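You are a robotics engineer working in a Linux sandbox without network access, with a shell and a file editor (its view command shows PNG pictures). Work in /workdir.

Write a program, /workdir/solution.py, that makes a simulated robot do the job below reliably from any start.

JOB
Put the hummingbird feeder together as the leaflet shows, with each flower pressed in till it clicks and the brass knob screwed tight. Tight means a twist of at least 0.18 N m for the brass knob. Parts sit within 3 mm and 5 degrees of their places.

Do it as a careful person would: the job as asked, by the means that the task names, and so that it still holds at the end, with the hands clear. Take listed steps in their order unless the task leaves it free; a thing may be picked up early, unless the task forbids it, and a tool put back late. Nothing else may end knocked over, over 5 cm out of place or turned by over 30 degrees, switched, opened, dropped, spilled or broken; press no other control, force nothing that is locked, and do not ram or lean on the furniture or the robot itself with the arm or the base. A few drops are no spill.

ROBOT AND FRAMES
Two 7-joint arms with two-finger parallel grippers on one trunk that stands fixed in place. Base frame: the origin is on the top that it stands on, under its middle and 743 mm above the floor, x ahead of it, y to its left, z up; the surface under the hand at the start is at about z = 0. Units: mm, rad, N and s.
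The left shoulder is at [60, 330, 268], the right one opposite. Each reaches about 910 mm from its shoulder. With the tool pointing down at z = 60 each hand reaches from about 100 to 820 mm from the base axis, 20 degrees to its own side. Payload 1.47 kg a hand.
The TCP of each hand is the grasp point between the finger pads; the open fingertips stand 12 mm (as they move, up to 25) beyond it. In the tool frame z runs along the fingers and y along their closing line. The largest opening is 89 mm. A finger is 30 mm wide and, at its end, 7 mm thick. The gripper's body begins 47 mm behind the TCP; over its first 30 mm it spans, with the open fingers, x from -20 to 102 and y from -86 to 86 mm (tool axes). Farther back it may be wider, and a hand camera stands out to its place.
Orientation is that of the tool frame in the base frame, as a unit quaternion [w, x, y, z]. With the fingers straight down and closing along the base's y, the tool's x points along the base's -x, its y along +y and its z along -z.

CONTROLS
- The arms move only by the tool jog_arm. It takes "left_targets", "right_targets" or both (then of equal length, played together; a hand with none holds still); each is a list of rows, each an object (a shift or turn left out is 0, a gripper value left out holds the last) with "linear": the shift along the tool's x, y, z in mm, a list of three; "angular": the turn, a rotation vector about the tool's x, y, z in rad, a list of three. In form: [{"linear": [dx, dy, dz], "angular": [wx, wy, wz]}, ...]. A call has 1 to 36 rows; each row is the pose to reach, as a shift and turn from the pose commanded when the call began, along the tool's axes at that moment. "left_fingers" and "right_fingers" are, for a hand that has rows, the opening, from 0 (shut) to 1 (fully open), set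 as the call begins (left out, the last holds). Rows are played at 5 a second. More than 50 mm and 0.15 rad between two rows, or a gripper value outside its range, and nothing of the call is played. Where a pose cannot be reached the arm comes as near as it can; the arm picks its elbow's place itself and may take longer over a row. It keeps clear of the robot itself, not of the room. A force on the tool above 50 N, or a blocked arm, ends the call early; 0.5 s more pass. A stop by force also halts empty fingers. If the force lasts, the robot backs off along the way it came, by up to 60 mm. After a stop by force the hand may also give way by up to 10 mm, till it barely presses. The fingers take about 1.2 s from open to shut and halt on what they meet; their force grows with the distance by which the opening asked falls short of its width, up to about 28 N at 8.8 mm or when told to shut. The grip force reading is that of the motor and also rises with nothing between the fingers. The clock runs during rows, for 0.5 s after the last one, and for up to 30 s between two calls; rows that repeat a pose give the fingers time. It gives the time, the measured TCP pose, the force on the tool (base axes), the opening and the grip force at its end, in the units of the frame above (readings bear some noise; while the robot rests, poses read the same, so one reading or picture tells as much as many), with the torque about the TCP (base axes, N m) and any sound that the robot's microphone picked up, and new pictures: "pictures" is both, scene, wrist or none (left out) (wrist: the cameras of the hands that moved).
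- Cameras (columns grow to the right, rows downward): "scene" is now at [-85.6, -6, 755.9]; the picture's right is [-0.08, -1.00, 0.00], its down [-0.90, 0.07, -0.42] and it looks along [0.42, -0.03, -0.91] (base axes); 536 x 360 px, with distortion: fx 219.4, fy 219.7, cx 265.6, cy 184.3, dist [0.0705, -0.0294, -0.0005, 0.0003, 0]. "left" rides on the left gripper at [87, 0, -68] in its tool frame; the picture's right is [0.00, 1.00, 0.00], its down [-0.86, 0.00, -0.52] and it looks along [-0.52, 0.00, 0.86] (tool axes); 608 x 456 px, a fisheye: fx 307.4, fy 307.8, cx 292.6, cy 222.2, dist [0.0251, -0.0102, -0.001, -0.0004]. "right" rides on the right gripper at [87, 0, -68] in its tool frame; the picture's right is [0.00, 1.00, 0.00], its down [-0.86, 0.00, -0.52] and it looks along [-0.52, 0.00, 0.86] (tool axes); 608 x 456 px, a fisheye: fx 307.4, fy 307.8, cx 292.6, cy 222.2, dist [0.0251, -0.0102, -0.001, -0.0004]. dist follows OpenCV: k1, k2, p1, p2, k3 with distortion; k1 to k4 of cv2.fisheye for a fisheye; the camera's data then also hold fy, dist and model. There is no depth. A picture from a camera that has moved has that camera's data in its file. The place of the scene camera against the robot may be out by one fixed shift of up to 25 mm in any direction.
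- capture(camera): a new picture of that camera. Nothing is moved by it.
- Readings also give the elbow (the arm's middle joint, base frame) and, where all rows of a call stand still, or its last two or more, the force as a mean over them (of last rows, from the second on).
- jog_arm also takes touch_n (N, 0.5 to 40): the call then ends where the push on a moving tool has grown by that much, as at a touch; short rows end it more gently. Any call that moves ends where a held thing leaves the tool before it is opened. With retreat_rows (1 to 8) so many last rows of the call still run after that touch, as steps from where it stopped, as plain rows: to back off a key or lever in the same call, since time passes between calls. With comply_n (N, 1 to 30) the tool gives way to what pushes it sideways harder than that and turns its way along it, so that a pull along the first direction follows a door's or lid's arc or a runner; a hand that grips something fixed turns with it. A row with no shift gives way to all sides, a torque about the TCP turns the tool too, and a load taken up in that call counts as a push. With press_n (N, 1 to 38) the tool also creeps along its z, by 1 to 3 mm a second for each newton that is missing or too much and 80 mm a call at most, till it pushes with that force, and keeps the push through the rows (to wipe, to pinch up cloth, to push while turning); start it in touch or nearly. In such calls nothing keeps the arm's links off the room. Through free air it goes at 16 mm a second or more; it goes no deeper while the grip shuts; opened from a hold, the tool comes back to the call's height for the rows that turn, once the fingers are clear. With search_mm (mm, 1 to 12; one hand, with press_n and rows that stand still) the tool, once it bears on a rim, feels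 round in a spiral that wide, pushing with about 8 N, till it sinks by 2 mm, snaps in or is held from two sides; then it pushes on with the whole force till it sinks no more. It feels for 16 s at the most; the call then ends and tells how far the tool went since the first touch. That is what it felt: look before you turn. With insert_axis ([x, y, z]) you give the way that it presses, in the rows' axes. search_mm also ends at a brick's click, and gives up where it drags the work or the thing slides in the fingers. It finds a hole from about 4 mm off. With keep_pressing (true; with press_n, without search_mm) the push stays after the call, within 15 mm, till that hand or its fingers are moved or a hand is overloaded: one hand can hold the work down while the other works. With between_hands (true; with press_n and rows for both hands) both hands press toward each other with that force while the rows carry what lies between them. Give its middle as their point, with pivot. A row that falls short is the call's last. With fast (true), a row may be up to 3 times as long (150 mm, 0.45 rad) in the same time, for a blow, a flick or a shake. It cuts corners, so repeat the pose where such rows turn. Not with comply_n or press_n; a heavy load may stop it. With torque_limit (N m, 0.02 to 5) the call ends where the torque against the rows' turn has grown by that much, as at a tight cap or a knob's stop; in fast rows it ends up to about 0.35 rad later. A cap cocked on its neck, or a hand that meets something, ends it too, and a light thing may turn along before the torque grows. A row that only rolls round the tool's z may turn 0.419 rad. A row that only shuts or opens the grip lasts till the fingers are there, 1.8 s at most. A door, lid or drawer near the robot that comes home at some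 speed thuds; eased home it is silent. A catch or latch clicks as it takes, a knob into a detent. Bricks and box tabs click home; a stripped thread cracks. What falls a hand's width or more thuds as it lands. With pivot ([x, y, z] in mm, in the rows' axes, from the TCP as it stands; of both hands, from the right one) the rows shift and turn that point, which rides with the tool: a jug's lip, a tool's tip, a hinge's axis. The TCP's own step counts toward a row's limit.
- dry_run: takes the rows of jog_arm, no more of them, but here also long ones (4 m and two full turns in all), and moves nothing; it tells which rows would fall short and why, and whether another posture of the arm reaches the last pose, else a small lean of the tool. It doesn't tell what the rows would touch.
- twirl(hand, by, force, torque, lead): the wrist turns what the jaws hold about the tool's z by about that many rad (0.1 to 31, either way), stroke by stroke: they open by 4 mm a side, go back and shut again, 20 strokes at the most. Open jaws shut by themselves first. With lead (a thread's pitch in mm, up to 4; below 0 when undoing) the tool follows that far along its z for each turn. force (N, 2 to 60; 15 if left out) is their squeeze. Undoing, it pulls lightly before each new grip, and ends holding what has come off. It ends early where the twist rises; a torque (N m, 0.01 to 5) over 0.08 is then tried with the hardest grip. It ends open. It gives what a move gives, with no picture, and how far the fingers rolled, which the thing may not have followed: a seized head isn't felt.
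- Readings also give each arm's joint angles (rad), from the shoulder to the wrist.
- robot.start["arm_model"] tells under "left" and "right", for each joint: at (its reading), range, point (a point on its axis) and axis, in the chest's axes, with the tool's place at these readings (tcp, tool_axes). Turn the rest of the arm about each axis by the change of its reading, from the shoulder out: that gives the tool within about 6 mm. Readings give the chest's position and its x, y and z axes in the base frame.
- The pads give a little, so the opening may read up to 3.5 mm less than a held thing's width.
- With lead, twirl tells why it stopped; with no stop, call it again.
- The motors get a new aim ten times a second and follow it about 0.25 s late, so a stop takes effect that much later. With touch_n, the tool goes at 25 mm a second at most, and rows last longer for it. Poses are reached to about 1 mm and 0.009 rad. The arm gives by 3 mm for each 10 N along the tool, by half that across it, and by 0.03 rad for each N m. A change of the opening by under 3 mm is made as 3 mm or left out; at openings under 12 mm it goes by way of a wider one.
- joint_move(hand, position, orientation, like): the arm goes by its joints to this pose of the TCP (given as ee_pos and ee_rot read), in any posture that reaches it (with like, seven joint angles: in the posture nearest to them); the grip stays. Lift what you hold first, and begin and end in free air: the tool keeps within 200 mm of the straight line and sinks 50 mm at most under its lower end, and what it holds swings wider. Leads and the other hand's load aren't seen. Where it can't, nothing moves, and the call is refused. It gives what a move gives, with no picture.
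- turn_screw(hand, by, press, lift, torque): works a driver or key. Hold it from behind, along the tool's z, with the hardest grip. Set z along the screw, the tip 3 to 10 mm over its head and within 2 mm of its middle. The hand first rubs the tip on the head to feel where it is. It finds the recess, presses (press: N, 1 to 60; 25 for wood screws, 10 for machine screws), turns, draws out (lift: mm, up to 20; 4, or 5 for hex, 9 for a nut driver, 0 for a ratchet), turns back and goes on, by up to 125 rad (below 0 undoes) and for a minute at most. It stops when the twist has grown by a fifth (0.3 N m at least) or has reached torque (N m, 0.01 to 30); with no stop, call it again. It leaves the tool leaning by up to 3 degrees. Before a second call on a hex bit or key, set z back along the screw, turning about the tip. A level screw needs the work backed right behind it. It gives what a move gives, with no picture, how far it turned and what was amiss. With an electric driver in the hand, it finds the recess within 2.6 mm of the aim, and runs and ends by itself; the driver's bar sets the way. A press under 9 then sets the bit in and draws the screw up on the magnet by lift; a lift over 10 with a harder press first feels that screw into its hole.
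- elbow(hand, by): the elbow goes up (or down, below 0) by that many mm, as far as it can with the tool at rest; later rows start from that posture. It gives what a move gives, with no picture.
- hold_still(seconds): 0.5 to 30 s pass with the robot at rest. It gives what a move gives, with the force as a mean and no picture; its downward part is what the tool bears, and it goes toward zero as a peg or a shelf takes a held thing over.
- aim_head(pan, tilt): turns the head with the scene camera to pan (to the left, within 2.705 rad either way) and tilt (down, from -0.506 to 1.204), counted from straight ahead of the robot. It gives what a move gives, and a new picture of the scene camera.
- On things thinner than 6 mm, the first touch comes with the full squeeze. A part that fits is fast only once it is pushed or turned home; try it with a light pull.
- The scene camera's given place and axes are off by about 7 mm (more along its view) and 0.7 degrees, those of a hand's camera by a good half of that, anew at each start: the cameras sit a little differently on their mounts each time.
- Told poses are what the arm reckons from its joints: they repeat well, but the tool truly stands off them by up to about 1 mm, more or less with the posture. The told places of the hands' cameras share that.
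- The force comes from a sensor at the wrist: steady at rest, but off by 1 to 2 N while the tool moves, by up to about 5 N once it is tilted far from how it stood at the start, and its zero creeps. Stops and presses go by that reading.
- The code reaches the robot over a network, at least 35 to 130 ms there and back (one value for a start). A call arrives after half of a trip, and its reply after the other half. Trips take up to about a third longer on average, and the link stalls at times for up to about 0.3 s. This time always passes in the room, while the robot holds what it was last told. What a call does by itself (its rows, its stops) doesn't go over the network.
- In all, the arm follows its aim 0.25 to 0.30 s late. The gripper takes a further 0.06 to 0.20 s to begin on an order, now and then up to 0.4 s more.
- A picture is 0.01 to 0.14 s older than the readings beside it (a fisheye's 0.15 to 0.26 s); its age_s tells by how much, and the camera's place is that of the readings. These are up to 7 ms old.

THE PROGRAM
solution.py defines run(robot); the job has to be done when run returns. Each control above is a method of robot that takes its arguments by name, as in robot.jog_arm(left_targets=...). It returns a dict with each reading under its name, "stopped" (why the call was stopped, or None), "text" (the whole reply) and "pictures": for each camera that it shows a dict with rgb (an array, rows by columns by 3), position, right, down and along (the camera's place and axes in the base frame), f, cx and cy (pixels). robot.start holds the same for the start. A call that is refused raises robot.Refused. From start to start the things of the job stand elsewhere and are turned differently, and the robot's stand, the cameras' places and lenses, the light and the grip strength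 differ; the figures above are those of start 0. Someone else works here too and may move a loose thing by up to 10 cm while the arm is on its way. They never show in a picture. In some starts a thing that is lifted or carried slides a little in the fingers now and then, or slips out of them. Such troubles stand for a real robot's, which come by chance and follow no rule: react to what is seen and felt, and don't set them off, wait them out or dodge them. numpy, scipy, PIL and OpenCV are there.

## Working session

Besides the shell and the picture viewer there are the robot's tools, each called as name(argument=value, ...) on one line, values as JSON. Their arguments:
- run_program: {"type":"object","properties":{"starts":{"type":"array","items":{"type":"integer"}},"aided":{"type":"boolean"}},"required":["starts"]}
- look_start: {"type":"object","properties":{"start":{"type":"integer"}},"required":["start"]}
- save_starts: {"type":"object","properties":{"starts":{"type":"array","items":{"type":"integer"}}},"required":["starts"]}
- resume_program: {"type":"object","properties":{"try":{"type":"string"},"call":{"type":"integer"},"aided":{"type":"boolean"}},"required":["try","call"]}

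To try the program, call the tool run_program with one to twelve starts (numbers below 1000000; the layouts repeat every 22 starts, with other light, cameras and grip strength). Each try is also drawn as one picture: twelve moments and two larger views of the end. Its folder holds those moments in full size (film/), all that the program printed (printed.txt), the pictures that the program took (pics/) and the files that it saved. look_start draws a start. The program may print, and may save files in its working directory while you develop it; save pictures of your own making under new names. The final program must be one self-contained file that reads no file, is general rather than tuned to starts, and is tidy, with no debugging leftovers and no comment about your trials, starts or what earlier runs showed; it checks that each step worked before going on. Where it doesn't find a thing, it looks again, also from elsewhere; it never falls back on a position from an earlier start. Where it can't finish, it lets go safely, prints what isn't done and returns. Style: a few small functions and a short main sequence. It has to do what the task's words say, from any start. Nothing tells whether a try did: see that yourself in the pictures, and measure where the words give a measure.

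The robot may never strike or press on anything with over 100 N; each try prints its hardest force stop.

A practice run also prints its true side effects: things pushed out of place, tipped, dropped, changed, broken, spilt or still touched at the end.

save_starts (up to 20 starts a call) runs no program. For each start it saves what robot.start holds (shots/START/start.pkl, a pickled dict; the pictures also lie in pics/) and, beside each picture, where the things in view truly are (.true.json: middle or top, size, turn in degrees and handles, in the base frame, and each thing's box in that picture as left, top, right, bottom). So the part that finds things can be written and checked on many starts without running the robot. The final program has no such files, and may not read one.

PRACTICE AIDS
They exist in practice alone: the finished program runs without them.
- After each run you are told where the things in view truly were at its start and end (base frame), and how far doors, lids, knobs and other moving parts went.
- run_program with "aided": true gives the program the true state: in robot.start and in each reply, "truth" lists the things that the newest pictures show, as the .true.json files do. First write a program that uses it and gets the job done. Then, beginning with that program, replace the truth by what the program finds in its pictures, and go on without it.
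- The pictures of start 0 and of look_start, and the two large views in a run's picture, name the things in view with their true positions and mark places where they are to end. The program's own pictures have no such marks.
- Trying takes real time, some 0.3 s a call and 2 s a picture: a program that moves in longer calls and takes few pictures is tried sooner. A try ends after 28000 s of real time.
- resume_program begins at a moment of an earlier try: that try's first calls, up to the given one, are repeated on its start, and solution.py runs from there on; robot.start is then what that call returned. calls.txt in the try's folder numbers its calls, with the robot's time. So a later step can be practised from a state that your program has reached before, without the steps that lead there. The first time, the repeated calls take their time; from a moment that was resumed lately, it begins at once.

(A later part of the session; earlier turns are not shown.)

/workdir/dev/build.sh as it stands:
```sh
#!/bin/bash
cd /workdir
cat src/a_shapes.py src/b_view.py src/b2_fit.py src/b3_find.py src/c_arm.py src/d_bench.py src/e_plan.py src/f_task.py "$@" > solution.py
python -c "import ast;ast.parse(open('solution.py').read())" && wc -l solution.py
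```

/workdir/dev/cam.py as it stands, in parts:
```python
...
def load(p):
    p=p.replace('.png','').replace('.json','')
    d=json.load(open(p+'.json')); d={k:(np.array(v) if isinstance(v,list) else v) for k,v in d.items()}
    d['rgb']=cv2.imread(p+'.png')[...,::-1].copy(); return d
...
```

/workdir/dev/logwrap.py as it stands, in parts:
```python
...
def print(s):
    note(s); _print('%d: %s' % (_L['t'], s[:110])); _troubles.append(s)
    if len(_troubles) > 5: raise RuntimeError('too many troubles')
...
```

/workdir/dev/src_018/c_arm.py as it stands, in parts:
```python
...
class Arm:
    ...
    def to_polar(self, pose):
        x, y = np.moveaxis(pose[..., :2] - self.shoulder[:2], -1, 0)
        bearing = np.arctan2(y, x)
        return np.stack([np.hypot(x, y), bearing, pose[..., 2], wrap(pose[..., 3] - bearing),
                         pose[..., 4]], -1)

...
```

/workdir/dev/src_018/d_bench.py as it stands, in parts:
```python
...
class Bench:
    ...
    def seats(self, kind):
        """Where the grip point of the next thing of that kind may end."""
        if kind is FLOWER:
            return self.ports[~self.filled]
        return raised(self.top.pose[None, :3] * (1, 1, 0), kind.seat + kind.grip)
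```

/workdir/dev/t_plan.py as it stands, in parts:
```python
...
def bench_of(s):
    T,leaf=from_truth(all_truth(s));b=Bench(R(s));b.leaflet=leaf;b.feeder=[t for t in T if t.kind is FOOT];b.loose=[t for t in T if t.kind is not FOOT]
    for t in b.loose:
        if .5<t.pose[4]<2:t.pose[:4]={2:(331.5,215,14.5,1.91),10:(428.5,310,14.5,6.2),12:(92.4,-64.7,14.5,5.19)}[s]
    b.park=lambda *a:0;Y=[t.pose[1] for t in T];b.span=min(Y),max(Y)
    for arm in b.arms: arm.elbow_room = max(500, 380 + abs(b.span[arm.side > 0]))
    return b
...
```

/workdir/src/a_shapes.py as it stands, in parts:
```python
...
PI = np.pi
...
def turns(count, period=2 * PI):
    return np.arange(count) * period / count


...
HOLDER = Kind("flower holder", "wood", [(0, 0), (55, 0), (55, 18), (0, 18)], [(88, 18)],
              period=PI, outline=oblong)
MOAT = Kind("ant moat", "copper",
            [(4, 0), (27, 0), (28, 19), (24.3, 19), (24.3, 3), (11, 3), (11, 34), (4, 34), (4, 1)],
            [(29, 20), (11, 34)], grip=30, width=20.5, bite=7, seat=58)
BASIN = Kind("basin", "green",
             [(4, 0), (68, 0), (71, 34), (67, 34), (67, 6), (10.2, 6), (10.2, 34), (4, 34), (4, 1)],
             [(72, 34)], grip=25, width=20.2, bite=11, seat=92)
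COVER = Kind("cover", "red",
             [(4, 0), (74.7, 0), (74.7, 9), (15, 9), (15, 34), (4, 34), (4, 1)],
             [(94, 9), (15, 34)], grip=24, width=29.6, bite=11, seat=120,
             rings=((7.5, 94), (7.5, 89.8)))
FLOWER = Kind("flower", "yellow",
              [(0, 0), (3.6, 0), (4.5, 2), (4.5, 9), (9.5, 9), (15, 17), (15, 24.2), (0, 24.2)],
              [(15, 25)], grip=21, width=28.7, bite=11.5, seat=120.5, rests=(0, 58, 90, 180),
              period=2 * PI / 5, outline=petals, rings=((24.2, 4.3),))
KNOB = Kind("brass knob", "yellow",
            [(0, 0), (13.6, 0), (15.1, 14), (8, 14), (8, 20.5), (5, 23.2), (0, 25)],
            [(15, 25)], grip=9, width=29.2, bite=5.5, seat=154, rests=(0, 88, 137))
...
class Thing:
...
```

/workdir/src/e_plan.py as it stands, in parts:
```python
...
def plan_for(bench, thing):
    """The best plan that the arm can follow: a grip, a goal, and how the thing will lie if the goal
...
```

View /workdir/runs/018_start45/film.png

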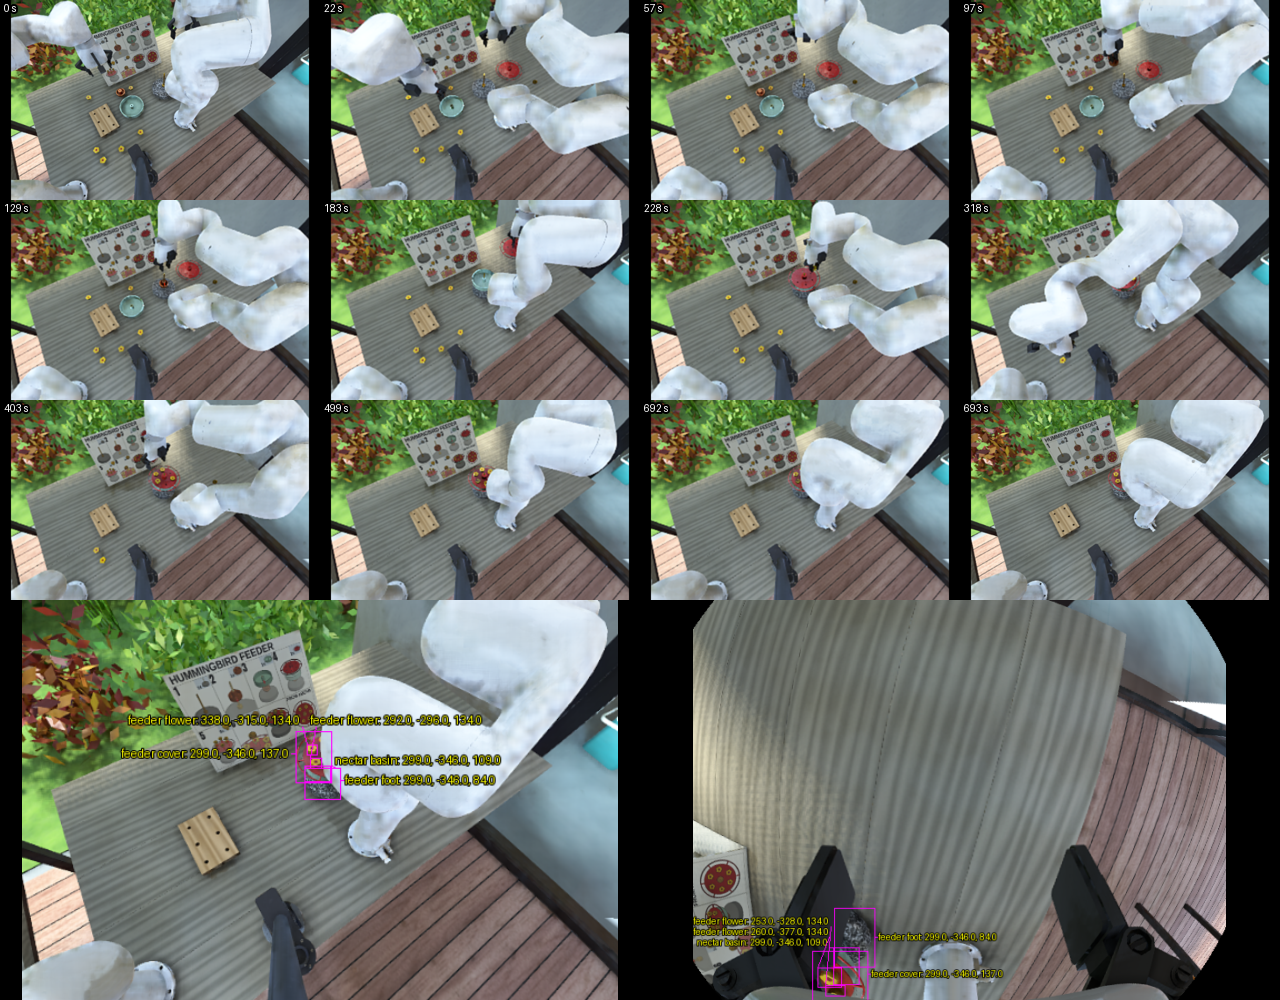

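```bash
cd /workdir; export OMP_NUM_THREADS=1; cat > dev/slips.py <<'E'
import re,glob,sys,numpy as np
for run in sys.argv[1:]:
  for f in sorted(glob.glob('/workdir/runs/%03d_*/dev.txt'%int(run))):
    X=open(f).read().splitlines();n=0;o=[]
    for i,x in enumerate(X):
        if 'fingers=0.0 ' in x and ' jog 1 ' in x:t0=float(x.split()[0]);p0=re.search(r'\[([^\]]*)\]',x)[1];n+=1;seat=0
        if 'SEAT' in x:seat=1
        if 'slipped' in x:
            p=re.search(r'\[([^\]]*)\]',X[i-1])[1];p=np.array(p.split(),float);q=np.array(p0.split(),float)
            o.append('#%d %s %.1fs d%d z%d%s'%(n,x.split('the ')[1].split(' slip')[0],float(x.split()[0])-t0,np.linalg.norm((p-q)[:2]),p[2],' SEAT'*seat))
    if o:print(f[15:25].replace('_start','/'),n,'; '.join(o))
E
python dev/slips.py 13 15 16 18; sleep 200; ls -la /tmp/rest1[68].pkl
```

```text
13/25 12 #11 brass knob 7.1s d463 z70
13/31 11 #10 brass knob 1.6s d92 z115
13/32 10 #7 flower 5.6s d285 z209
13/35 12 #5 flower 4.2s d338 z217; #7 flower 2.6s d151 z122
13/38 13 #3 cover 2.0s d0 z203; #9 flower 4.7s d338 z209
15/33 21 #18 flower 2.2s d1 z89
15/38 14 #1 ant moat 2.1s d3 z90; #3 ant moat 3.1s d10 z212
15/39 13 #4 flower 3.5s d77 z89
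15/42 13 #10 flower 3.3s d151 z116; #11 flower 1.7s d32 z90
16/32 27 #2 basin 2.2s d13 z198; #25 flower 3.0s d4 z70; #26 flower 3.0s d7 z90
16/48 16 #3 cover 2.2s d38 z148; #9 flower 3.2s d253 z146; #10 flower 1.6s d98 z88
16/49 12 #6 flower 4.9s d102 z219
16/50 11 #8 flower 1.8s d0 z138
16/52 15 #10 flower 2.9s d116 z229; #14 brass knob 3.3s d178 z159
18/33 14 #13 brass knob 1.7s d0 z96
18/48 13 #1 ant moat 1.3s d0 z115; #4 cover 1.5s d0 z106
18/49 12 #1 ant moat 1.4s d0 z115; #3 basin 1.4s d0 z105
18/52 13 #3 ant moat 1.4s d0 z112
ls: cannot access '/tmp/rest1[68].pkl': No such file or directory
```

```bash
cd /workdir; for i in $(seq 55); do [ -f /tmp/rest16.pkl -a -f /tmp/rest18.pkl ] && break; sleep 10; done; cat /tmp/r1.txt /tmp/r2.txt; ps aux | grep "python dev" | cut -c1-150; cat > dev/rest_sum.py <<'E'
import pickle,numpy as np,glob
np.set_printoptions(precision=2,suppress=True)
O=[o for f in glob.glob('/tmp/rest1[68].pkl') for o in pickle.load(open(f,'rb'))]
R=np.array([0,58,90,180]);n=0
for k,t,d,ids,S,dist in O:
    if k!='flower':continue
    n+=1;i=np.argmax(S+[.16,0,0,0]);j=np.argmin(abs(R-t))
    if i!=j and 2 in(i,j) or j==2:print(t,d[-11:],ids,S,int(dist))
print(n)
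E
python dev/rest_sum.py
```

```text
agent     8373  0.0  0.0   4320  2632 ?        S    01:33   0:00 grep python dev
90 018_start42 [35, 36] [0.07 0.25 0.51 0.24] 191
90 018_start42 [38, 43, 44] [0.09 0.24 0.48 0.22] 363
90 018_start42 [48, 53, 54] [0.11 0.18 0.43 0.2 ] 381
90 018_start42 [58, 63, 64] [0.08 0.21 0.44 0.21] 375
90 018_start42 [68, 73, 74] [0.09 0.25 0.5  0.23] 362
90 018_start42 [77, 78] [0.04 0.22 0.51 0.22] 192
90 018_start42 [80, 85, 86] [0.08 0.21 0.46 0.2 ] 378
221
```

```bash
cd /workdir; export OMP_NUM_THREADS=1; cat > /tmp/t90.py <<'E'
exec(open('/workdir/dev/t_plan.py').read().split("if __name__")[0])
for s in (20,11):
  b=bench_of(s);b.loose=[t for t in b.loose if t.kind in (HOLDER,KNOB)]
  for k in (MOAT,BASIN,COVER): b.feeder.append(Thing(k,np.array([*b.seats(k)[0],0,0,0])))
  for h in turns(6):
    t=Thing(FLOWER,np.array([353,-45,15,h,PI/2,0]));b.loose.append(t);P=plan_for(b,t);b.loose.remove(t)
    if not P:print('none');continue
    g,goal,laid=P;print(s,'%.1f'%h,g.arm.name,g.arm.to_polar(g.pose),g.offset,'rough'*g.rough,'%.0f'%g.cost,g.arm.to_polar(goal),laid and laid.pose)
E
python /tmp/t90.py; dev/build.sh dev/logwrap.py
```

```text
20 0.0 right [408.23   0.77  30.38   2.37   0.5 ] [-8.    0.   13.15]  65 [448.5    0.84  27.54   0.    -0.45] [350.    -5.    14.84   3.98   1.01   0.  ]
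20 1.0 left [476.16  -0.91  30.38  -1.19   0.5 ] [-8.    0.   13.15]  30 [456.01  -0.86  27.54   0.    -0.45] [350.    -5.    14.84   2.28   1.01   0.  ]
20 2.1 right [408.75   0.77  26.25   1.32   0.  ] [ 0.    0.   11.25]  2 [444.11   0.85  25.52  -2.61   1.08] [350.    -5.    14.84  -1.76   1.01   0.  ]
20 3.1 left [475.89  -0.91  26.25  -2.23   0.  ] [ 0.    0.   11.25]  5 [451.62  -0.87  25.52   2.61   1.08] [350.    -5.    14.84   1.74   1.01   0.  ]
20 4.2 left [475.89  -0.91  26.25  -1.19   0.  ] [ 0.    0.   11.25]  1 [451.62  -0.87  25.52   2.61   1.08] [350.    -5.    14.84   1.74   1.01   0.  ]
20 5.2 left [475.89  -0.91  26.25  -0.14   0.  ] [ 0.    0.   11.25]  0 [451.62  -0.87  25.52   2.61   1.08] [350.    -5.    14.84   1.74   1.01   0.  ]
11 0.0 left [475.89  -0.91  26.25   0.91   0.  ] [ 0.    0.   11.25]  1 [517.05  -0.99  25.52   0.     1.08] [ 350.   -110.     14.84   -0.99    1.01    0.  ]
11 1.0 left [475.89  -0.91  26.25   1.95   0.  ] [ 0.    0.   11.25]  4 [517.05  -0.99  25.52   0.     1.08] [ 350.   -110.     14.84   -0.99    1.01    0.  ]
11 2.1 right [408.75   0.77  26.25   1.32   0.  ] [ 0.    0.   11.25]  2 [386.99   0.28  25.52  -2.61   1.08] [ 425.   -230.     14.84   -2.33    1.01    0.  ]
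11 3.1 left [475.89  -0.91  26.25  -2.23   0.  ] [ 0.    0.   11.25]  5 [517.05  -0.99  25.52   0.     1.08] [ 350.   -110.     14.84   -0.99    1.01    0.  ]
11 4.2 left [475.89  -0.91  26.25  -1.19   0.  ] [ 0.    0.   11.25]  1 [517.05  -0.99  25.52   0.     1.08] [ 350.   -110.     14.84   -0.99    1.01    0.  ]
11 5.2 left [475.89  -0.91  26.25  -0.14   0.  ] [ 0.    0.   11.25]  0 [517.05  -0.99  25.52   0.     1.08] [ 350.   -110.     14.84   -0.99    1.01    0.  ]
1473 solution.py
```

run_program(starts=[42,54,55,56,57,58,59,60,61,63,65,75], aided=true)

```text
start 42: the program ran to its end; ended at 1056 s after 629 calls; force stops 0; side effects: none; picture: runs/019_start42/film.png
truly, at the start (base frame, mm): feeder foot middle [567.0, -26.0, 84.0], turned -74.0 degrees; ant moat middle [392.0, 118.0, 17.0], turned 133.0 degrees; nectar basin middle [369.0, -73.0, 17.0], turned -86.0 degrees; feeder cover middle [822.0, 60.0, 17.0], turned -27.0 degrees; feeder flower middle [132.0, 179.0, 13.0], turned -78.0 degrees; feeder flower middle [315.0, -179.0, 13.0], turned 2.0 degrees; feeder flower middle [64.0, -149.0, 13.0], turned -112.0 degrees; feeder flower middle [296.0, 148.0, 13.0], turned 26.0 degrees; feeder flower middle [315.0, 43.0, 13.0], turned -113.0 degrees; feeder flower middle [225.0, 171.0, 13.0], turned -25.0 degrees; brass knob middle [596.0, 138.0, 13.0], turned 140.0 degrees; leaflet middle [485.0, 366.0, 133.0], turned 12.0 degrees; flower holder middle [185.0, 20.0, 9.0], turned 0.0 degrees
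truly, at the end (base frame, mm): feeder foot middle [568.0, -26.0, 84.0], turned -75.0 degrees; nectar basin middle [567.0, -26.0, 109.0], turned -81.0 degrees; feeder cover middle [567.0, -26.0, 137.0], turned -42.0 degrees; feeder flower middle [530.0, 7.0, 134.0], turned -22.0 degrees; feeder flower middle [578.0, 23.0, 134.0], turned -11.0 degrees; feeder flower middle [557.0, -75.0, 134.0], turned -128.0 degrees; feeder flower middle [605.0, -60.0, 134.0], turned -69.0 degrees; feeder flower middle [520.0, -42.0, 134.0], turned -135.0 degrees; feeder flower middle [615.0, -11.0, 134.0], turned -152.0 degrees; brass knob middle [568.0, -26.0, 166.0], turned 122.0 degrees; leaflet middle [485.0, 366.0, 133.0], turned 12.0 degrees
502: A step failed: the flower did not go into its seat.
1055: Done.
real 2542 s

start 54: the program ran to its end; ended at 1033 s after 646 calls; force stops 0; side effects: none; picture: runs/019_start54/film.png
truly, at the start (base frame, mm): feeder foot middle [265.0, -60.0, 84.0], turned -93.0 degrees; ant moat middle [434.0, 146.0, 17.0], turned 21.0 degrees; nectar basin middle [300.0, 125.0, 17.0], turned -89.0 degrees; feeder cover middle [367.0, -317.0, 17.0], turned 82.0 degrees; feeder flower middle [423.0, 310.0, 10.0], turned 142.0 degrees; feeder flower middle [383.0, 425.0, 13.0], turned -54.0 degrees; feeder flower middle [533.0, 223.0, 13.0], turned 8.0 degrees; feeder flower middle [86.0, -56.0, 13.0], turned 55.0 degrees; feeder flower middle [501.0, 340.0, 13.0], turned 54.0 degrees; feeder flower middle [221.0, 409.0, 13.0], turned -16.0 degrees; brass knob middle [465.0, -478.0, 13.0], turned -133.0 degrees; flower holder middle [320.0, 315.0, 9.0], turned -90.0 degrees; leaflet middle [599.0, -56.0, 133.0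], turned -93.0 degrees
truly, at the end (base frame, mm): feeder foot middle [265.0, -60.0, 84.0], turned -93.0 degrees; ant moat middle [265.0, -60.0, 75.0], turned -7.0 degrees; nectar basin middle [265.0, -60.0, 109.0], turned -111.0 degrees; feeder cover middle [265.0, -60.0, 137.0], turned 132.0 degrees; feeder flower middle [423.0, 310.0, 10.0], turned 142.0 degrees; feeder flower middle [314.0, -49.0, 134.0], turned 150.0 degrees; feeder flower middle [298.0, -97.0, 134.0], turned -38.0 degrees; feeder flower middle [231.0, -23.0, 134.0], turned 56.0 degrees; feeder flower middle [216.0, -70.0, 134.0], turned -110.0 degrees; feeder flower middle [330.0, 39.0, 10.0], turned -89.0 degrees; brass knob middle [465.0, -478.0, 13.0], turned -133.0 degrees; leaflet middle [599.0, -56.0, 133.0], turned -93.0 degrees; flower holder middle [320.0, 315.0, 9.0], turned -90.0 degrees
404: A step failed: the flower slipped out of the fingers.
541: A step failed: no way to take the flower was found.
667: A step failed: no way to take the flower was found.
787: A step failed: the flower is not where it was.
899: A step failed: the flower is not where it was.
1032: A step failed: no way to take the flower was found.
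tempt(next_step, bench, robot)
    ~~~~~~~^^^^^^^^^^^^^^^^^^^^^^^^^
  File "solution.py", line 1391, in attempt
    print(f"A step failed: {trouble}.")
    ~~~~~^^^^^^^^^^^^^^^^^^^^^^^^^^^^^^
  File "solution.py", line 1413, in print
    if len(_troubles) > 5: raise RuntimeError('too many troubles')
                           ^^^^^^^^^^^^^^^^^^^^^^^^^^^^^^^^^^^^^^^
RuntimeError: too many troubles

real 2196 s

start 55: the program ran to its end; ended at 965 s after 579 calls; force stops 0; side effects: none; picture: runs/019_start55/film.png
truly, at the start (base frame, mm): feeder foot middle [257.0, -308.0, 84.0], turned 82.0 degrees; ant moat middle [465.0, -165.0, 17.0], turned -70.0 degrees; nectar basin middle [186.0, -118.0, 17.0], turned 75.0 degrees; feeder cover middle [341.0, -526.0, 17.0], turned 177.0 degrees; feeder flower middle [517.0, 166.0, 13.0], turned -93.0 degrees; feeder flower middle [179.0, 93.0, 13.0], turned 20.0 degrees; feeder flower middle [310.0, 223.0, 13.0], turned 141.0 degrees; feeder flower middle [478.0, -366.0, 13.0], turned -49.0 degrees; feeder flower middle [190.0, 29.0, 13.0], turned 39.0 degrees; feeder flower middle [456.0, 21.0, 13.0], turned -175.0 degrees; brass knob middle [198.0, -508.0, 13.0], turned 119.0 degrees; leaflet middle [641.0, -339.0, 133.0], turned -91.0 degrees; flower holder middle [323.0, 74.0, 9.0], turned -88.0 degrees
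truly, at the end (base frame, mm): feeder foot middle [257.0, -308.0, 84.0], turned 82.0 degrees; nectar basin middle [257.0, -309.0, 109.0], turned 28.0 degrees; feeder cover middle [257.0, -308.0, 137.0], turned -143.0 degrees; feeder flower middle [211.0, -289.0, 134.0], turned -38.0 degrees; feeder flower middle [251.0, -259.0, 134.0], turned 39.0 degrees
707: A step failed: the left hand did not get where it was sent.
965: Done.
real 2234 s

start 56: the program ran to its end; ended at 912 s after 534 calls; force stops 0; side effects: none; picture: runs/019_start56/film.png
truly, at the start (base frame, mm): feeder foot middle [548.0, -120.0, 84.0], turned 76.0 degrees; ant moat middle [621.0, 96.0, 17.0], turned -95.0 degrees; nectar basin middle [351.0, -91.0, 17.0], turned 179.0 degrees; feeder cover middle [795.0, -116.0, 17.0], turned 172.0 degrees; feeder flower middle [232.0, 270.0, 13.0], turned 138.0 degrees; feeder flower middle [343.0, 152.0, 13.0], turned 169.0 degrees; feeder flower middle [310.0, 34.0, 13.0], turned 121.0 degrees; feeder flower middle [320.0, 86.0, 13.0], turned 80.0 degrees; feeder flower middle [90.0, -58.0, 10.0], turned -94.0 degrees; feeder flower middle [156.0, -150.0, 13.0], turned -36.0 degrees; brass knob middle [574.0, 8.0, 13.0], turned 119.0 degrees; leaflet middle [621.0, 305.0, 133.0], turned -3.0 degrees; flower holder middle [143.0, 44.0, 9.0], turned 7.0 degrees
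truly, at the end (base frame, mm): feeder foot middle [548.0, -120.0, 84.0], turned 76.0 degrees; nectar basin middle [548.0, -120.0, 109.0], turned 135.0 degrees; feeder cover middle [548.0, -120.0, 137.0], turned 180.0 degrees; feeder flower middle [523.0, -77.0, 134.0], turned 40.0 degrees; feeder flower middle [573.0, -77.0, 134.0], turned 168.0 degrees; feeder flower middle [498.0, -120.0, 134.0], turned 82.0 degrees; feeder flower middle [572.0, -164.0, 134.0], turned -21.0 degrees; feeder flower middle [598.0, -120.0, 134.0], turned -12.0 degrees; feeder flower middle [522.0, -163.0, 134.0], turned -77.0 degrees; brass knob middle [548.0, -120.0, 166.0], turned 84.0 degrees; leaflet middle [621.0, 305.0, 133.0], turned -3.0 degrees
174: A step failed: the basin slipped out of the fingers.
911: Done.
real 2114 s

start 57: the program ran to its end; ended at 937 s after 525 calls; force stops 0; side effects: none; picture: runs/019_start57/film.png
truly, at the start (base frame, mm): feeder foot middle [247.0, -339.0, 84.0], turned -178.0 degrees; ant moat middle [341.0, -123.0, 17.0], turned 72.0 degrees; nectar basin middle [107.0, -149.0, 17.0], turned 166.0 degrees; feeder cover middle [177.0, -584.0, 17.0], turned 65.0 degrees; feeder flower middle [111.0, 36.0, 13.0], turned -137.0 degrees; feeder flower middle [465.0, -79.0, 13.0], turned 95.0 degrees; feeder flower middle [236.0, 162.0, 13.0], turned -113.0 degrees; feeder flower middle [512.0, 94.0, 13.0], turned 150.0 degrees; feeder flower middle [327.0, -218.0, 13.0], turned -37.0 degrees; feeder flower middle [302.0, -36.0, 13.0], turned -47.0 degrees; brass knob middle [362.0, -746.0, 13.0], turned 134.0 degrees; flower holder middle [320.0, 65.0, 9.0], turned -90.0 degrees
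truly, at the end (base frame, mm): feeder foot middle [247.0, -339.0, 84.0], turned -178.0 degrees; ant moat middle [247.0, -339.0, 75.0], turned 28.0 degrees; nectar basin middle [247.0, -339.0, 109.0], turned 90.0 degrees; feeder cover middle [247.0, -339.0, 137.0], turned 130.0 degrees; feeder flower middle [231.0, -386.0, 134.0], turned -126.0 degrees; feeder flower middle [198.0, -347.0, 134.0], turned -131.0 degrees; feeder flower middle [264.0, -292.0, 134.0], turned 151.0 degrees; feeder flower middle [297.0, -330.0, 134.0], turned -60.0 degrees; feeder flower middle [215.0, -300.0, 134.0], turned -127.0 degrees; flower holder middle [320.0, 65.0, 9.0], turned -90.0 degrees
318: A step failed: the fingers missed the flower.
937: Done.
real 2219 s

start 58: the program ran to its end; ended at 882 s after 535 calls; force stops 0; side effects: none; picture: runs/019_start58/film.png
truly, at the start (base frame, mm): feeder foot middle [232.0, 273.0, 84.0], turned 175.0 degrees; ant moat middle [428.0, 235.0, 17.0], turned -45.0 degrees; nectar basin middle [304.0, 462.0, 17.0], turned -86.0 degrees; feeder cover middle [360.0, 36.0, 17.0], turned -50.0 degrees; feeder flower middle [281.0, 730.0, 13.0], turned -175.0 degrees; feeder flower middle [185.0, 707.0, 13.0], turned 162.0 degrees; feeder flower middle [481.0, 655.0, 13.0], turned 140.0 degrees; feeder flower middle [125.0, 617.0, 13.0], turned -18.0 degrees; feeder flower middle [380.0, 709.0, 13.0], turned -128.0 degrees; feeder flower middle [518.0, 496.0, 13.0], turned -7.0 degrees; brass knob middle [366.0, -167.0, 13.0], turned -9.0 degrees; leaflet middle [644.0, 248.0, 133.0], turned -89.0 degrees; flower holder middle [320.0, 615.0, 9.0], turned -90.0 degrees
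truly, at the end (base frame, mm): feeder foot middle [232.0, 273.0, 84.0], turned 175.0 degrees; ant moat middle [232.0, 273.0, 75.0], turned -40.0 degrees; nectar basin middle [232.0, 273.0, 109.0], turned -139.0 degrees; feeder cover middle [232.0, 273.0, 137.0], turned -33.0 degrees; feeder flower middle [276.0, 296.0, 134.0], turned 111.0 degrees; feeder flower middle [234.0, 323.0, 134.0], turned 29.0 degrees; feeder flower middle [230.0, 223.0, 134.0], turned 40.0 degrees; feeder flower middle [274.0, 246.0, 134.0], turned -123.0 degrees; feeder flower middle [190.0, 299.0, 134.0], turned 7.0 degrees; feeder flower middle [187.0, 250.0, 134.0], turned -34.0 degrees; brass knob middle [232.0, 273.0, 166.0], turned 2.0 degrees; flower holder middle [320.0, 615.0, 9.0], turned -90.0 degrees
430: A step failed: no flower was found.
519: A step failed: the flower slipped out of the fingers.
882: Done.
real 2136 s

start 59: the program ran to its end; ended at 796 s after 447 calls; force stops 0; side effects: none; picture: runs/019_start59/film.png
truly, at the start (base frame, mm): feeder foot middle [352.0, -267.0, 84.0], turned -78.0 degrees; ant moat middle [359.0, -73.0, 17.0], turned -43.0 degrees; nectar basin middle [170.0, -60.0, 17.0], turned 135.0 degrees; feeder cover middle [383.0, -478.0, 17.0], turned -84.0 degrees; feeder flower middle [459.0, 100.0, 13.0], turned -72.0 degrees; feeder flower middle [382.0, 230.0, 13.0], turned 46.0 degrees; feeder flower middle [396.0, 3.0, 13.0], turned -20.0 degrees; feeder flower middle [532.0, 48.0, 13.0], turned 8.0 degrees; feeder flower middle [119.0, 140.0, 13.0], turned 35.0 degrees; feeder flower middle [303.0, 217.0, 13.0], turned 142.0 degrees; brass knob middle [474.0, -637.0, 13.0], turned -121.0 degrees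; flower holder middle [320.0, 115.0, 9.0], turned -90.0 degrees; leaflet middle [636.0, -221.0, 133.0], turned -92.0 degrees
truly, at the end (base frame, mm): feeder foot middle [352.0, -267.0, 84.0], turned -78.0 degrees; feeder cover middle [352.0, -267.0, 137.0], turned -48.0 degrees; feeder flower middle [337.0, -314.0, 134.0], turned -8.0 degrees; flower holder middle [320.0, 115.0, 9.0], turned -90.0 degrees
795: Done.
real 1781 s

start 60: the program ran to its end; ended at 923 s after 632 calls; force stops 0; side effects: none; picture: runs/019_start60/film.png
truly, at the start (base frame, mm): feeder foot middle [198.0, -164.0, 84.0], turned 178.0 degrees; ant moat middle [88.0, 42.0, 17.0], turned -93.0 degrees; nectar basin middle [388.0, -153.0, 17.0], turned -64.0 degrees; feeder cover middle [290.0, -401.0, 17.0], turned -102.0 degrees; feeder flower middle [226.0, -13.0, 13.0], turned 119.0 degrees; feeder flower middle [462.0, 324.0, 13.0], turned -173.0 degrees; feeder flower middle [268.0, 86.0, 13.0], turned -149.0 degrees; feeder flower middle [365.0, 312.0, 13.0], turned -85.0 degrees; feeder flower middle [449.0, 198.0, 13.0], turned 30.0 degrees; feeder flower middle [455.0, 75.0, 13.0], turned 156.0 degrees; brass knob middle [345.0, -575.0, 13.0], turned -19.0 degrees; flower holder middle [320.0, 215.0, 9.0], turned -90.0 degrees; leaflet middle [621.0, -263.0, 133.0], turned -85.0 degrees
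truly, at the end (base frame, mm): feeder foot middle [198.0, -164.0, 84.0], turned 178.0 degrees; ant moat middle [198.0, -165.0, 75.0], turned -143.0 degrees; nectar basin middle [199.0, -164.0, 109.0], turned -83.0 degrees; feeder cover middle [198.0, -164.0, 137.0], turned -29.0 degrees; feeder flower middle [241.0, -138.0, 134.0], turned 118.0 degrees; feeder flower middle [199.0, -214.0, 134.0], turned -106.0 degrees; feeder flower middle [155.0, -140.0, 134.0], turned 141.0 degrees; feeder flower middle [197.0, -114.0, 134.0], turned -136.0 degrees; feeder flower middle [242.0, -188.0, 134.0], turned -19.0 degrees; feeder flower middle [156.0, -190.0, 134.0], turned -48.0 degrees; brass knob middle [198.0, -164.0, 166.0], turned 47.0 degrees; flower holder middle [320.0, 215.0, 9.0], turned -90.0 degrees; leaflet middle [621.0, -263.0, 133.0], turned -85.0 degrees
380: A step failed: the fingers missed the flower.
923: Done.
real 2218 s

start 61: the program ran to its end; ended at 855 s after 479 calls; force stops 0; side effects: none; picture: runs/019_start61/film.png
truly, at the start (base frame, mm): feeder foot middle [234.0, -293.0, 84.0], turned 169.0 degrees; ant moat middle [368.0, -86.0, 17.0], turned -143.0 degrees; nectar basin middle [128.0, -101.0, 17.0], turned 92.0 degrees; feeder cover middle [259.0, -525.0, 17.0], turned 94.0 degrees; feeder flower middle [64.0, 54.0, 13.0], turned -170.0 degrees; feeder flower middle [434.0, 52.0, 13.0], turned -127.0 degrees; feeder flower middle [152.0, 133.0, 13.0], turned 35.0 degrees; feeder flower middle [377.0, 8.0, 13.0], turned 172.0 degrees; feeder flower middle [315.0, -162.0, 13.0], turned 29.0 degrees; feeder flower middle [442.0, 140.0, 13.0], turned -95.0 degrees; brass knob middle [109.0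, -644.0, 13.0], turned 177.0 degrees; leaflet middle [566.0, -226.0, 133.0], turned -87.0 degrees; flower holder middle [270.0, 65.0, 9.0], turned -90.0 degrees
truly, at the end (base frame, mm): feeder foot middle [235.0, -293.0, 84.0], turned 169.0 degrees; ant moat middle [234.0, -292.0, 75.0], turned -164.0 degrees; nectar basin middle [235.0, -293.0, 109.0], turned 31.0 degrees; feeder cover middle [235.0, -293.0, 137.0], turned 146.0 degrees; feeder flower middle [190.0, -315.0, 134.0], turned 141.0 degrees; feeder flower middle [238.0, -243.0, 134.0], turned 118.0 degrees; feeder flower middle [277.0, -320.0, 134.0], turned 35.0 degrees; feeder flower middle [232.0, -343.0, 134.0], turned -102.0 degrees; feeder flower middle [193.0, -265.0, 134.0], turned -146.0 degrees
105: A step failed: the fingers missed the ant moat.
854: Done.
real 2042 s

start 63: the program ran to its end; ended at 856 s after 476 calls; force stops 0; side effects: none; picture: runs/019_start63/film.png
truly, at the start (base frame, mm): feeder foot middle [311.0, -201.0, 84.0], turned 110.0 degrees; ant moat middle [446.0, 3.0, 17.0], turned -131.0 degrees; nectar basin middle [305.0, 30.0, 17.0], turned -83.0 degrees; feeder cover middle [419.0, -506.0, 17.0], turned 22.0 degrees; feeder flower middle [468.0, 228.0, 13.0], turned 68.0 degrees; feeder flower middle [464.0, 156.0, 13.0], turned -29.0 degrees; feeder flower middle [217.0, 390.0, 13.0], turned 70.0 degrees; feeder flower middle [163.0, -198.0, 13.0], turned -119.0 degrees; feeder flower middle [418.0, 329.0, 13.0], turned 108.0 degrees; feeder flower middle [100.0, 143.0, 13.0], turned -39.0 degrees; brass knob middle [453.0, -208.0, 13.0], turned -96.0 degrees; flower holder middle [320.0, 215.0, 9.0], turned -90.0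 degrees; leaflet middle [611.0, -99.0, 133.0], turned -89.0 degrees
truly, at the end (base frame, mm): feeder foot middle [311.0, -201.0, 84.0], turned 110.0 degrees; nectar basin middle [311.0, -201.0, 109.0], turned -115.0 degrees; feeder cover middle [311.0, -201.0, 137.0], turned 70.0 degrees; feeder flower middle [294.0, -248.0, 134.0], turned 61.0 degrees; feeder flower middle [343.0, -240.0, 134.0], turned -77.0 degrees; feeder flower middle [329.0, -154.0, 134.0], turned -25.0 degrees; feeder flower middle [279.0, -163.0, 134.0], turned -113.0 degrees; feeder flower middle [262.0, -209.0, 134.0], turned -37.0 degrees; feeder flower middle [360.0, -193.0, 134.0], turned -117.0 degrees; brass knob middle [311.0, -201.0, 166.0], turned -130.0 degrees; flower holder middle [320.0, 215.0, 9.0], turned -90.0 degrees
292: A step failed: the fingers missed the flower.
855: Done.
real 2044 s

start 65: the program ran to its end; ended at 1092 s after 638 calls; force stops 1, the hardest at 50 N; side effects: none; picture: runs/019_start65/film.png
truly, at the start (base frame, mm): feeder foot middle [601.0, -146.0, 84.0], turned -176.0 degrees; ant moat middle [494.0, -1.0, 17.0], turned 0.0 degrees; nectar basin middle [398.0, -143.0, 17.0], turned -98.0 degrees; feeder cover middle [847.0, -50.0, 17.0], turned 86.0 degrees; feeder flower middle [84.0, -70.0, 13.0], turned -88.0 degrees; feeder flower middle [382.0, 170.0, 13.0], turned -166.0 degrees; feeder flower middle [515.0, 67.0, 13.0], turned -125.0 degrees; feeder flower middle [170.0, 213.0, 13.0], turned 65.0 degrees; feeder flower middle [135.0, -86.0, 13.0], turned 19.0 degrees; feeder flower middle [404.0, 94.0, 13.0], turned -120.0 degrees; brass knob middle [828.0, 90.0, 13.0], turned -29.0 degrees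; leaflet middle [648.0, 276.0, 133.0], turned 1.0 degrees; flower holder middle [235.0, -30.0, 9.0], turned 0.0 degrees
truly, at the end (base frame, mm): feeder foot middle [601.0, -145.0, 84.0], turned -176.0 degrees; ant moat middle [601.0, -145.0, 75.0], turned -15.0 degrees; nectar basin middle [602.0, -145.0, 109.0], turned -96.0 degrees; feeder cover middle [601.0, -145.0, 137.0], turned 98.0 degrees; feeder flower middle [555.0, -126.0, 134.0], turned -46.0 degrees; feeder flower middle [594.0, -95.0, 134.0], turned -170.0 degrees; feeder flower middle [608.0, -194.0, 134.0], turned -9.0 degrees; feeder flower middle [641.0, -114.0, 134.0], turned -9.0 degrees; feeder flower middle [648.0, -163.0, 134.0], turned -1.0 degrees; feeder flower middle [562.0, -176.0, 134.0], turned -106.0 degrees; brass knob middle [601.0, -145.0, 166.0], turned -110.0 degrees; leaflet middle [648.0, 276.0, 133.0], turned 1.0 degrees
243: A step failed: the fingers missed the flower.
668: A step failed: stopped in row 3 (right hand): the force on the tool passed its limit at 50 N (the readings are
1091: Done.
real 2468 s

start 75: the program ran to its end; ended at 788 s after 476 calls; force stops 0; side effects: none; picture: runs/019_start75/film.png
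truly, at the start (base frame, mm): feeder foot middle [307.0, -252.0, 84.0], turned 174.0 degrees; ant moat middle [448.0, -304.0, 17.0], turned -111.0 degrees; nectar basin middle [286.0, -60.0, 17.0], turned -93.0 degrees; feeder cover middle [322.0, -458.0, 17.0], turned 91.0 degrees; feeder flower middle [546.0, 98.0, 13.0], turned -59.0 degrees; feeder flower middle [57.0, 99.0, 13.0], turned -68.0 degrees; feeder flower middle [128.0, 168.0, 13.0], turned -158.0 degrees; feeder flower middle [426.0, -81.0, 13.0], turned 83.0 degrees; feeder flower middle [309.0, 284.0, 13.0], turned 110.0 degrees; feeder flower middle [108.0, -220.0, 13.0], turned 48.0 degrees; brass knob middle [263.0, -679.0, 13.0], turned 20.0 degrees; leaflet middle [612.0, -327.0, 133.0], turned -93.0 degrees; flower holder middle [320.0, 115.0, 9.0], turned -90.0 degrees
truly, at the end (base frame, mm): feeder foot middle [307.0, -252.0, 84.0], turned 174.0 degrees; nectar basin middle [307.0, -252.0, 109.0], turned -128.0 degrees; feeder cover middle [307.0, -252.0, 137.0], turned 132.0 degrees; feeder flower middle [273.0, -215.0, 134.0], turned -93.0 degrees; feeder flower middle [322.0, -204.0, 134.0], turned -91.0 degrees; feeder flower middle [341.0, -289.0, 134.0], turned 176.0 degrees; feeder flower middle [292.0, -299.0, 134.0], turned 93.0 degrees; feeder flower middle [258.0, -262.0, 134.0], turned 158.0 degrees; feeder flower middle [356.0, -241.0, 134.0], turned 8.0 degrees; brass knob middle [307.0, -252.0, 166.0], turned 69.0 degrees; flower holder middle [320.0, 115.0, 9.0], turned -90.0 degrees
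464: A step failed: the fingers missed the flower.
788: Done.
real 1884 s
```

```bash
cd /workdir; cp -r src dev/src_019; dev/build.sh; export OMP_NUM_THREADS=1; grep -n "PLAN\|failed\|dry:" runs/019_start54/dev.txt | sed -n '7,200p' | cut -c1-200 | awk '{k=$5 $6 $7; if(k!=p||$0!~/dry/)print; else n++; p=k} END{print n}' | head -50
```

```text
1402 solution.py
243: 376.4 #234 PLAN flower [221.42 409.06  21.    -0.26   0.     0.93] right [756.42   1.36  37.49   0.63   0.25] off [-4.    0.   15.99] -> [377.93   0.83 157.99  -0.25   0.25] 
261: 404.1 #250 A step failed: the flower slipped out of the fingers.
301: 487.5 #303 PLAN flower [383.09 424.79  21.    -0.01   0.     0.01] left [336.71   0.29  34.55   0.     0.  ] off [ 0.    0.   13.55] -> [455.96  -0.98 155.05  -1.5    0.  ] 
331: 527.6 #332 PLAN flower [335.74  39.33  14.84   0.01   1.01   0.71] left [407.39  -0.79  30.6    0.81  -0.45] off [-2.    0.   18.47] -> [399.46  -1.   158.19  -0.26   0.56] 
348: 541.5 #344 NO PLAN flower [425.01 300.47  14.84   0.09   1.01  -0.17]
349: 541.5 #344 NO PLAN flower [430.26 309.26  14.84  -0.13   1.01  -0.  ]
350: 541.5 #344 A step failed: no way to take the flower was found.
387: 633.5 #397 PLAN flower [335.8   39.91  21.    -0.16   0.     0.83] right [461.02   0.93  38.58   0.    -0.45] off [ 8.    0.   15.66] -> [291.9    0.87 159.08   0.    -0.45] 
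398: 651.4 #410 PLAN flower [336.04  40.52  14.84   0.     1.01   0.64] left [406.83  -0.79  30.6    0.79  -0.45] off [-2.    0.   18.47] -> [397.53  -1.   158.19  -0.26   0.56] 
414: 667.9 #423 NO PLAN flower [424.92 300.41  14.84   0.1    1.01  -0.17]
415: 667.9 #423 NO PLAN flower [428.62 309.81  14.84  -0.1    1.01   0.01]
416: 667.9 #423 A step failed: no way to take the flower was found.
450: 749.5 #471 PLAN flower [339.42  38.88  21.     0.05   0.     0.78] right [462.37   0.92  38.58   0.    -0.45] off [ 8.    0.   15.66] -> [291.58   0.87 159.08   0.    -0.45] 
464: 769.9 #487 PLAN flower [335.76  40.55  14.84  -0.02   1.01   0.67] left [406.73  -0.79  30.6    0.78  -0.45] off [-2.    0.   18.47] -> [398.24  -1.   158.19  -0.26   0.56] 
481: 787.9 #501 A step failed: the flower is not where it was.
520: 883.6 #554 PLAN flower [335.81  39.1   14.84  -0.01   1.01   0.69] left [407.76  -0.79  30.6    0.79  -0.45] off [-2.    0.   18.47] -> [398.37  -1.   158.19  -0.26   0.56] 
536: 899.8 #567 A step failed: the flower is not where it was.
571: 992.0 #616 PLAN flower [336.58  41.24  21.    -0.16   0.    -0.31] right [462.55   0.93  38.58   0.    -0.45] off [ 8.    0.   15.66] -> [291.82   0.87 159.08   0.    -0.45] 
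585:1013.9 #632 PLAN flower [335.96  40.69  14.84  -0.02   1.01   0.66] left [406.83  -0.79  30.6    0.77  -0.45] off [-2.    0.   18.47] -> [397.82  -1.   158.19  -0.26   0.56] 
602:1032.7 #646 NO PLAN flower [425.01 300.47  14.84   0.09   1.01  -0.17]
603:1032.7 #646 NO PLAN flower [428.83 309.66  14.84  -0.09   1.01  -0.  ]
604:1032.7 #646 A step failed: no way to take the flower was found.
629:    print(f"A step failed: {trouble}.")
```

```bash
cd /workdir; export OMP_NUM_THREADS=1; W=230 dev/tr 19 65 "stopped in" 1 14 4; W=200 dev/tr 19 55 "did not get" 1 12 3;  W=200 dev/tr 19 42 "did not go" 1 24 1
```

```text
== 65
#414 TOOK flower off [-6.43 0. 15.85]
#415 r jm [385.6 -45. 204.] err 1.0 dq [0.05 0. -0.02 -0. 0.22 0.01 -0.11] w 28.9 
#416 r jm [385.4 -44.8 229.9] err 0.1 dq [0.04 0. -0.01 -0. 0.2 0.01 -0.09] w 28.9 
#417 r jm [420.7 -62.6 230.1] err 0.6 dq [0.05 0. -0.04 -0. 0.07 0. -0.02] w 28.9 
#418 r jm [454.4 -84.6 230.3] err 0.6 dq [0.03 0. -0.04 0. -0.11 -0. 0.04] w 28.9 
#419 r jm [486.6 -109.1 230.7] err 0.8 dq [0.02 0. -0.04 -0.01 -0.32 0.02 0.13] w 28.9 
#420 r jm [517.9 -138.4 230.7] err 0.7 dq [-0.32 -0. 0.25 -0.02 -0.49 0.05 0.25] w 28.9 
#421 r jm [552.4 -178.3 230.3] err 0.3 dq [-0.49 -0.01 0.37 -0.02 -0.51 0.03 0.36] w 28.9 
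#422 r jm [568. -199.6 230.1] err 0.4 dq [-0.04 0. 0.02 0. -0.1 -0.01 0.09] w 28.9 
#423 r jm [567.8 -198.9 221.] err 0.3 dq [-0.07 0. 0.04 -0. -0.13 -0. 0.11] w 28.9 
#425 fit cover [599.55 -142.99 144. -0.18 0. 0.23] 0.56 v [50] TRUE [601.0, -146.0, 137.0] tilt 0 yaw 99.0
#425 SEAT goal [601.34 -193.86 157.4 0.24 0.76]
#426 r 2 [604. -202.3 222.4] F [1.8 -7.2 1.7] w 28.9 
#427 r 3 [593.4 -163.5 194.4] F [2. 1. 2.4] w 28.9, the hardest at 50 N | STOP3 the force on the tool passed its limit at 50 N (the readings are from after the stop); 
#427 A step failed: STOP3 the force on the tool passed its limit at 50 N (the readings are from after the stop); 
#428 r jm [594.4 -164.9 230.8] err 1.9 dq [-0.2 0. 0.15 -0.01 -0.23 0. 0.18] w 28.9, the hardest at 50 N
#429 r jm [559.5 -133.8 230.] err 0.4 dq [-0.38 -0. 0.28 -0.03 -0.62 0.08 0.4] w 28.9, the hardest at 50 N
#430 r jm [524.8 -107.8 230.4] err 0.6 dq [-0.4 0. 0.36 -0.02 -0.47 0.05 0.24] w 28.9, the hardest at 50 N
#431 r jm [488.4 -85.8 229.6] err 0.6 dq [0.14 0.01 -0.16 -0.01 -0.26 0.01 0.1] w 28.9, the hardest at 50 N
== 55
#464 l 4 fingers=0.0 [210.5 -287.6 185.4] w 0.0 
#465 l 9 touch_n=3 [210.4 -288.2 175.6] w 0.0 STOP8 touch 
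#466 l 6 press_n=16 [210.1 -290.5 174.3] F [-1.7 1.3 15.8] w 0.0 
#467 l 6 press_n=24 [209.6 -291.6 173.4] F [-3.8 4.1 24.4] w 0.0 heard: snap
#468 l 2 [210.4 -288.1 185.3] w 0.0 
#469 l 8 fingers=1.0 [210.5 -288.2 185.5] w 48.8 
#470 fit cover [256.52 -308.85 144. 0.03 0. 0.2] 0.60 v [46] TRUE [257.0, -309.0, 137.0] tilt 0 yaw -143.0
#470 INSTALLED flower
#470 REFUSED joint_move it found no way there; nothing moved
#471 l 1 [210.7 -288. 186.3] F [-1.4 0.5 1.4] w 88.8 
#471 REFUSED joint_move it found no way there; nothing moved
#472 l 2 [210.6 -288. 186.3] F [-1.1 0.7 1.6] w 88.8 
#472 A step failed: the left hand did not get where it was sent.
#473 l 1 fingers=1 [210.6 -288. 186.3] F [-1.1 0.7 1.7] w 88.8 
#474 l 4 [210.6 -288. 186.3] w 88.8 
#474 REFUSED joint_move it found no way there; nothing moved
== 42
#299 PLAN flower [64.76 -148.69 21. -0.08 0. 0.37] right [181.45 1.54 37.49 -0.37 -0.25] off [4. 0. 15.99] -> [553.57 0.48 157.99 0.25 -0.25] 
#300 r 1 fingers=0.46 [357.3 -375. 305.3] w 40.9 
#301 r jm [223.8 -154.1 188.4] err 0.3 dq [-0.01 0. 0.01 0. 0.01 -0. -0.01] w 40.9 
#302 r jm [71.4 -133.1 105.3] err 0.5 dq [-0. 0. 0.02 -0. 0.08 0. -0.04] w 40.9 
#304 fit flower [64.18 -148.39 21. 0.03 0. 0.19] 0.62 v [31] TRUE [64.0, -149.0, 13.0] tilt 0 yaw -112.0
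#304 fit flower [62.01 -154.09 14.84 1.25 1.01 0.34] 0.47 v [31] TRUE [64.0, -149.0, 13.0] tilt 0 yaw -112.0
#305 r 2 [69.3 -137.3 86.] w 40.9 
#306 r 13 touch_n=4 [63.9 -148.1 37.3] w 40.9 
#307 r 1 fingers=0.0 [63.9 -148.2 37.2] w 27.6 
#308 r 4 [64.2 -148.2 104.5] w 27.6 
#308 TOOK flower off [3.94 0. 15.71]
#309 r jm [143.5 -88.8 104.1] err 0.9 dq [0.05 0. -0.04 -0. 0.04 -0. -0.02] w 27.6 
#310 r jm [286.8 -69.6 104.2] err 0.4 dq [0.05 0. -0.05 0. 0. -0. -0.] w 27.6 
#311 r jm [384.2 -97.3 222.2] err 1.2 dq [0.14 0. -0.14 -0. -0.03 -0. 0.01] w 27.6 
#312 r jm [478.8 -29.2 221.8] err 0.7 dq [-0.01 0. 0.01 -0. -0.03 0. 0.01] w 27.6 
#313 r jm [526.1 5.2 222.1] err 0.9 dq [-0.01 0. 0.01 -0. -0.03 0. 0.01] w 27.6 
#315 fit cover [566.76 -26.38 144. -0.01 0. 0.31] 0.50 v [32] TRUE [567.0, -27.0, 137.0] tilt 0 yaw -49.0
#315 SEAT goal [550.23 -73.5 157.7 0.73 -0.25]
#316 r 4 [551.2 -73.3 221.2] w 27.6 
#317 r 3 [549.8 -73.4 177.8] w 27.6 
#318 r 14 touch_n=3 [550.3 -72.7 163.] w 27.6 STOP10 touch 
#319 r 2 press_n=10 search_mm=4 [550.3 -73. 158.4] F [4.1 6. 7.2] w 27.6 went: [-0.5, 0.1, -0.7]
#320 r 13 touch_n=10 [547. -72.5 165.4] w 27.6 STOP5 touch 
#321 r 1 fingers=0.42 [547.1 -72.5 165.7] w 37.2 
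#321 A step failed: the flower did not go into its seat.
#322 r 1 fingers=0.53 [547.9 -71.9 165.8] w 47.1 
```

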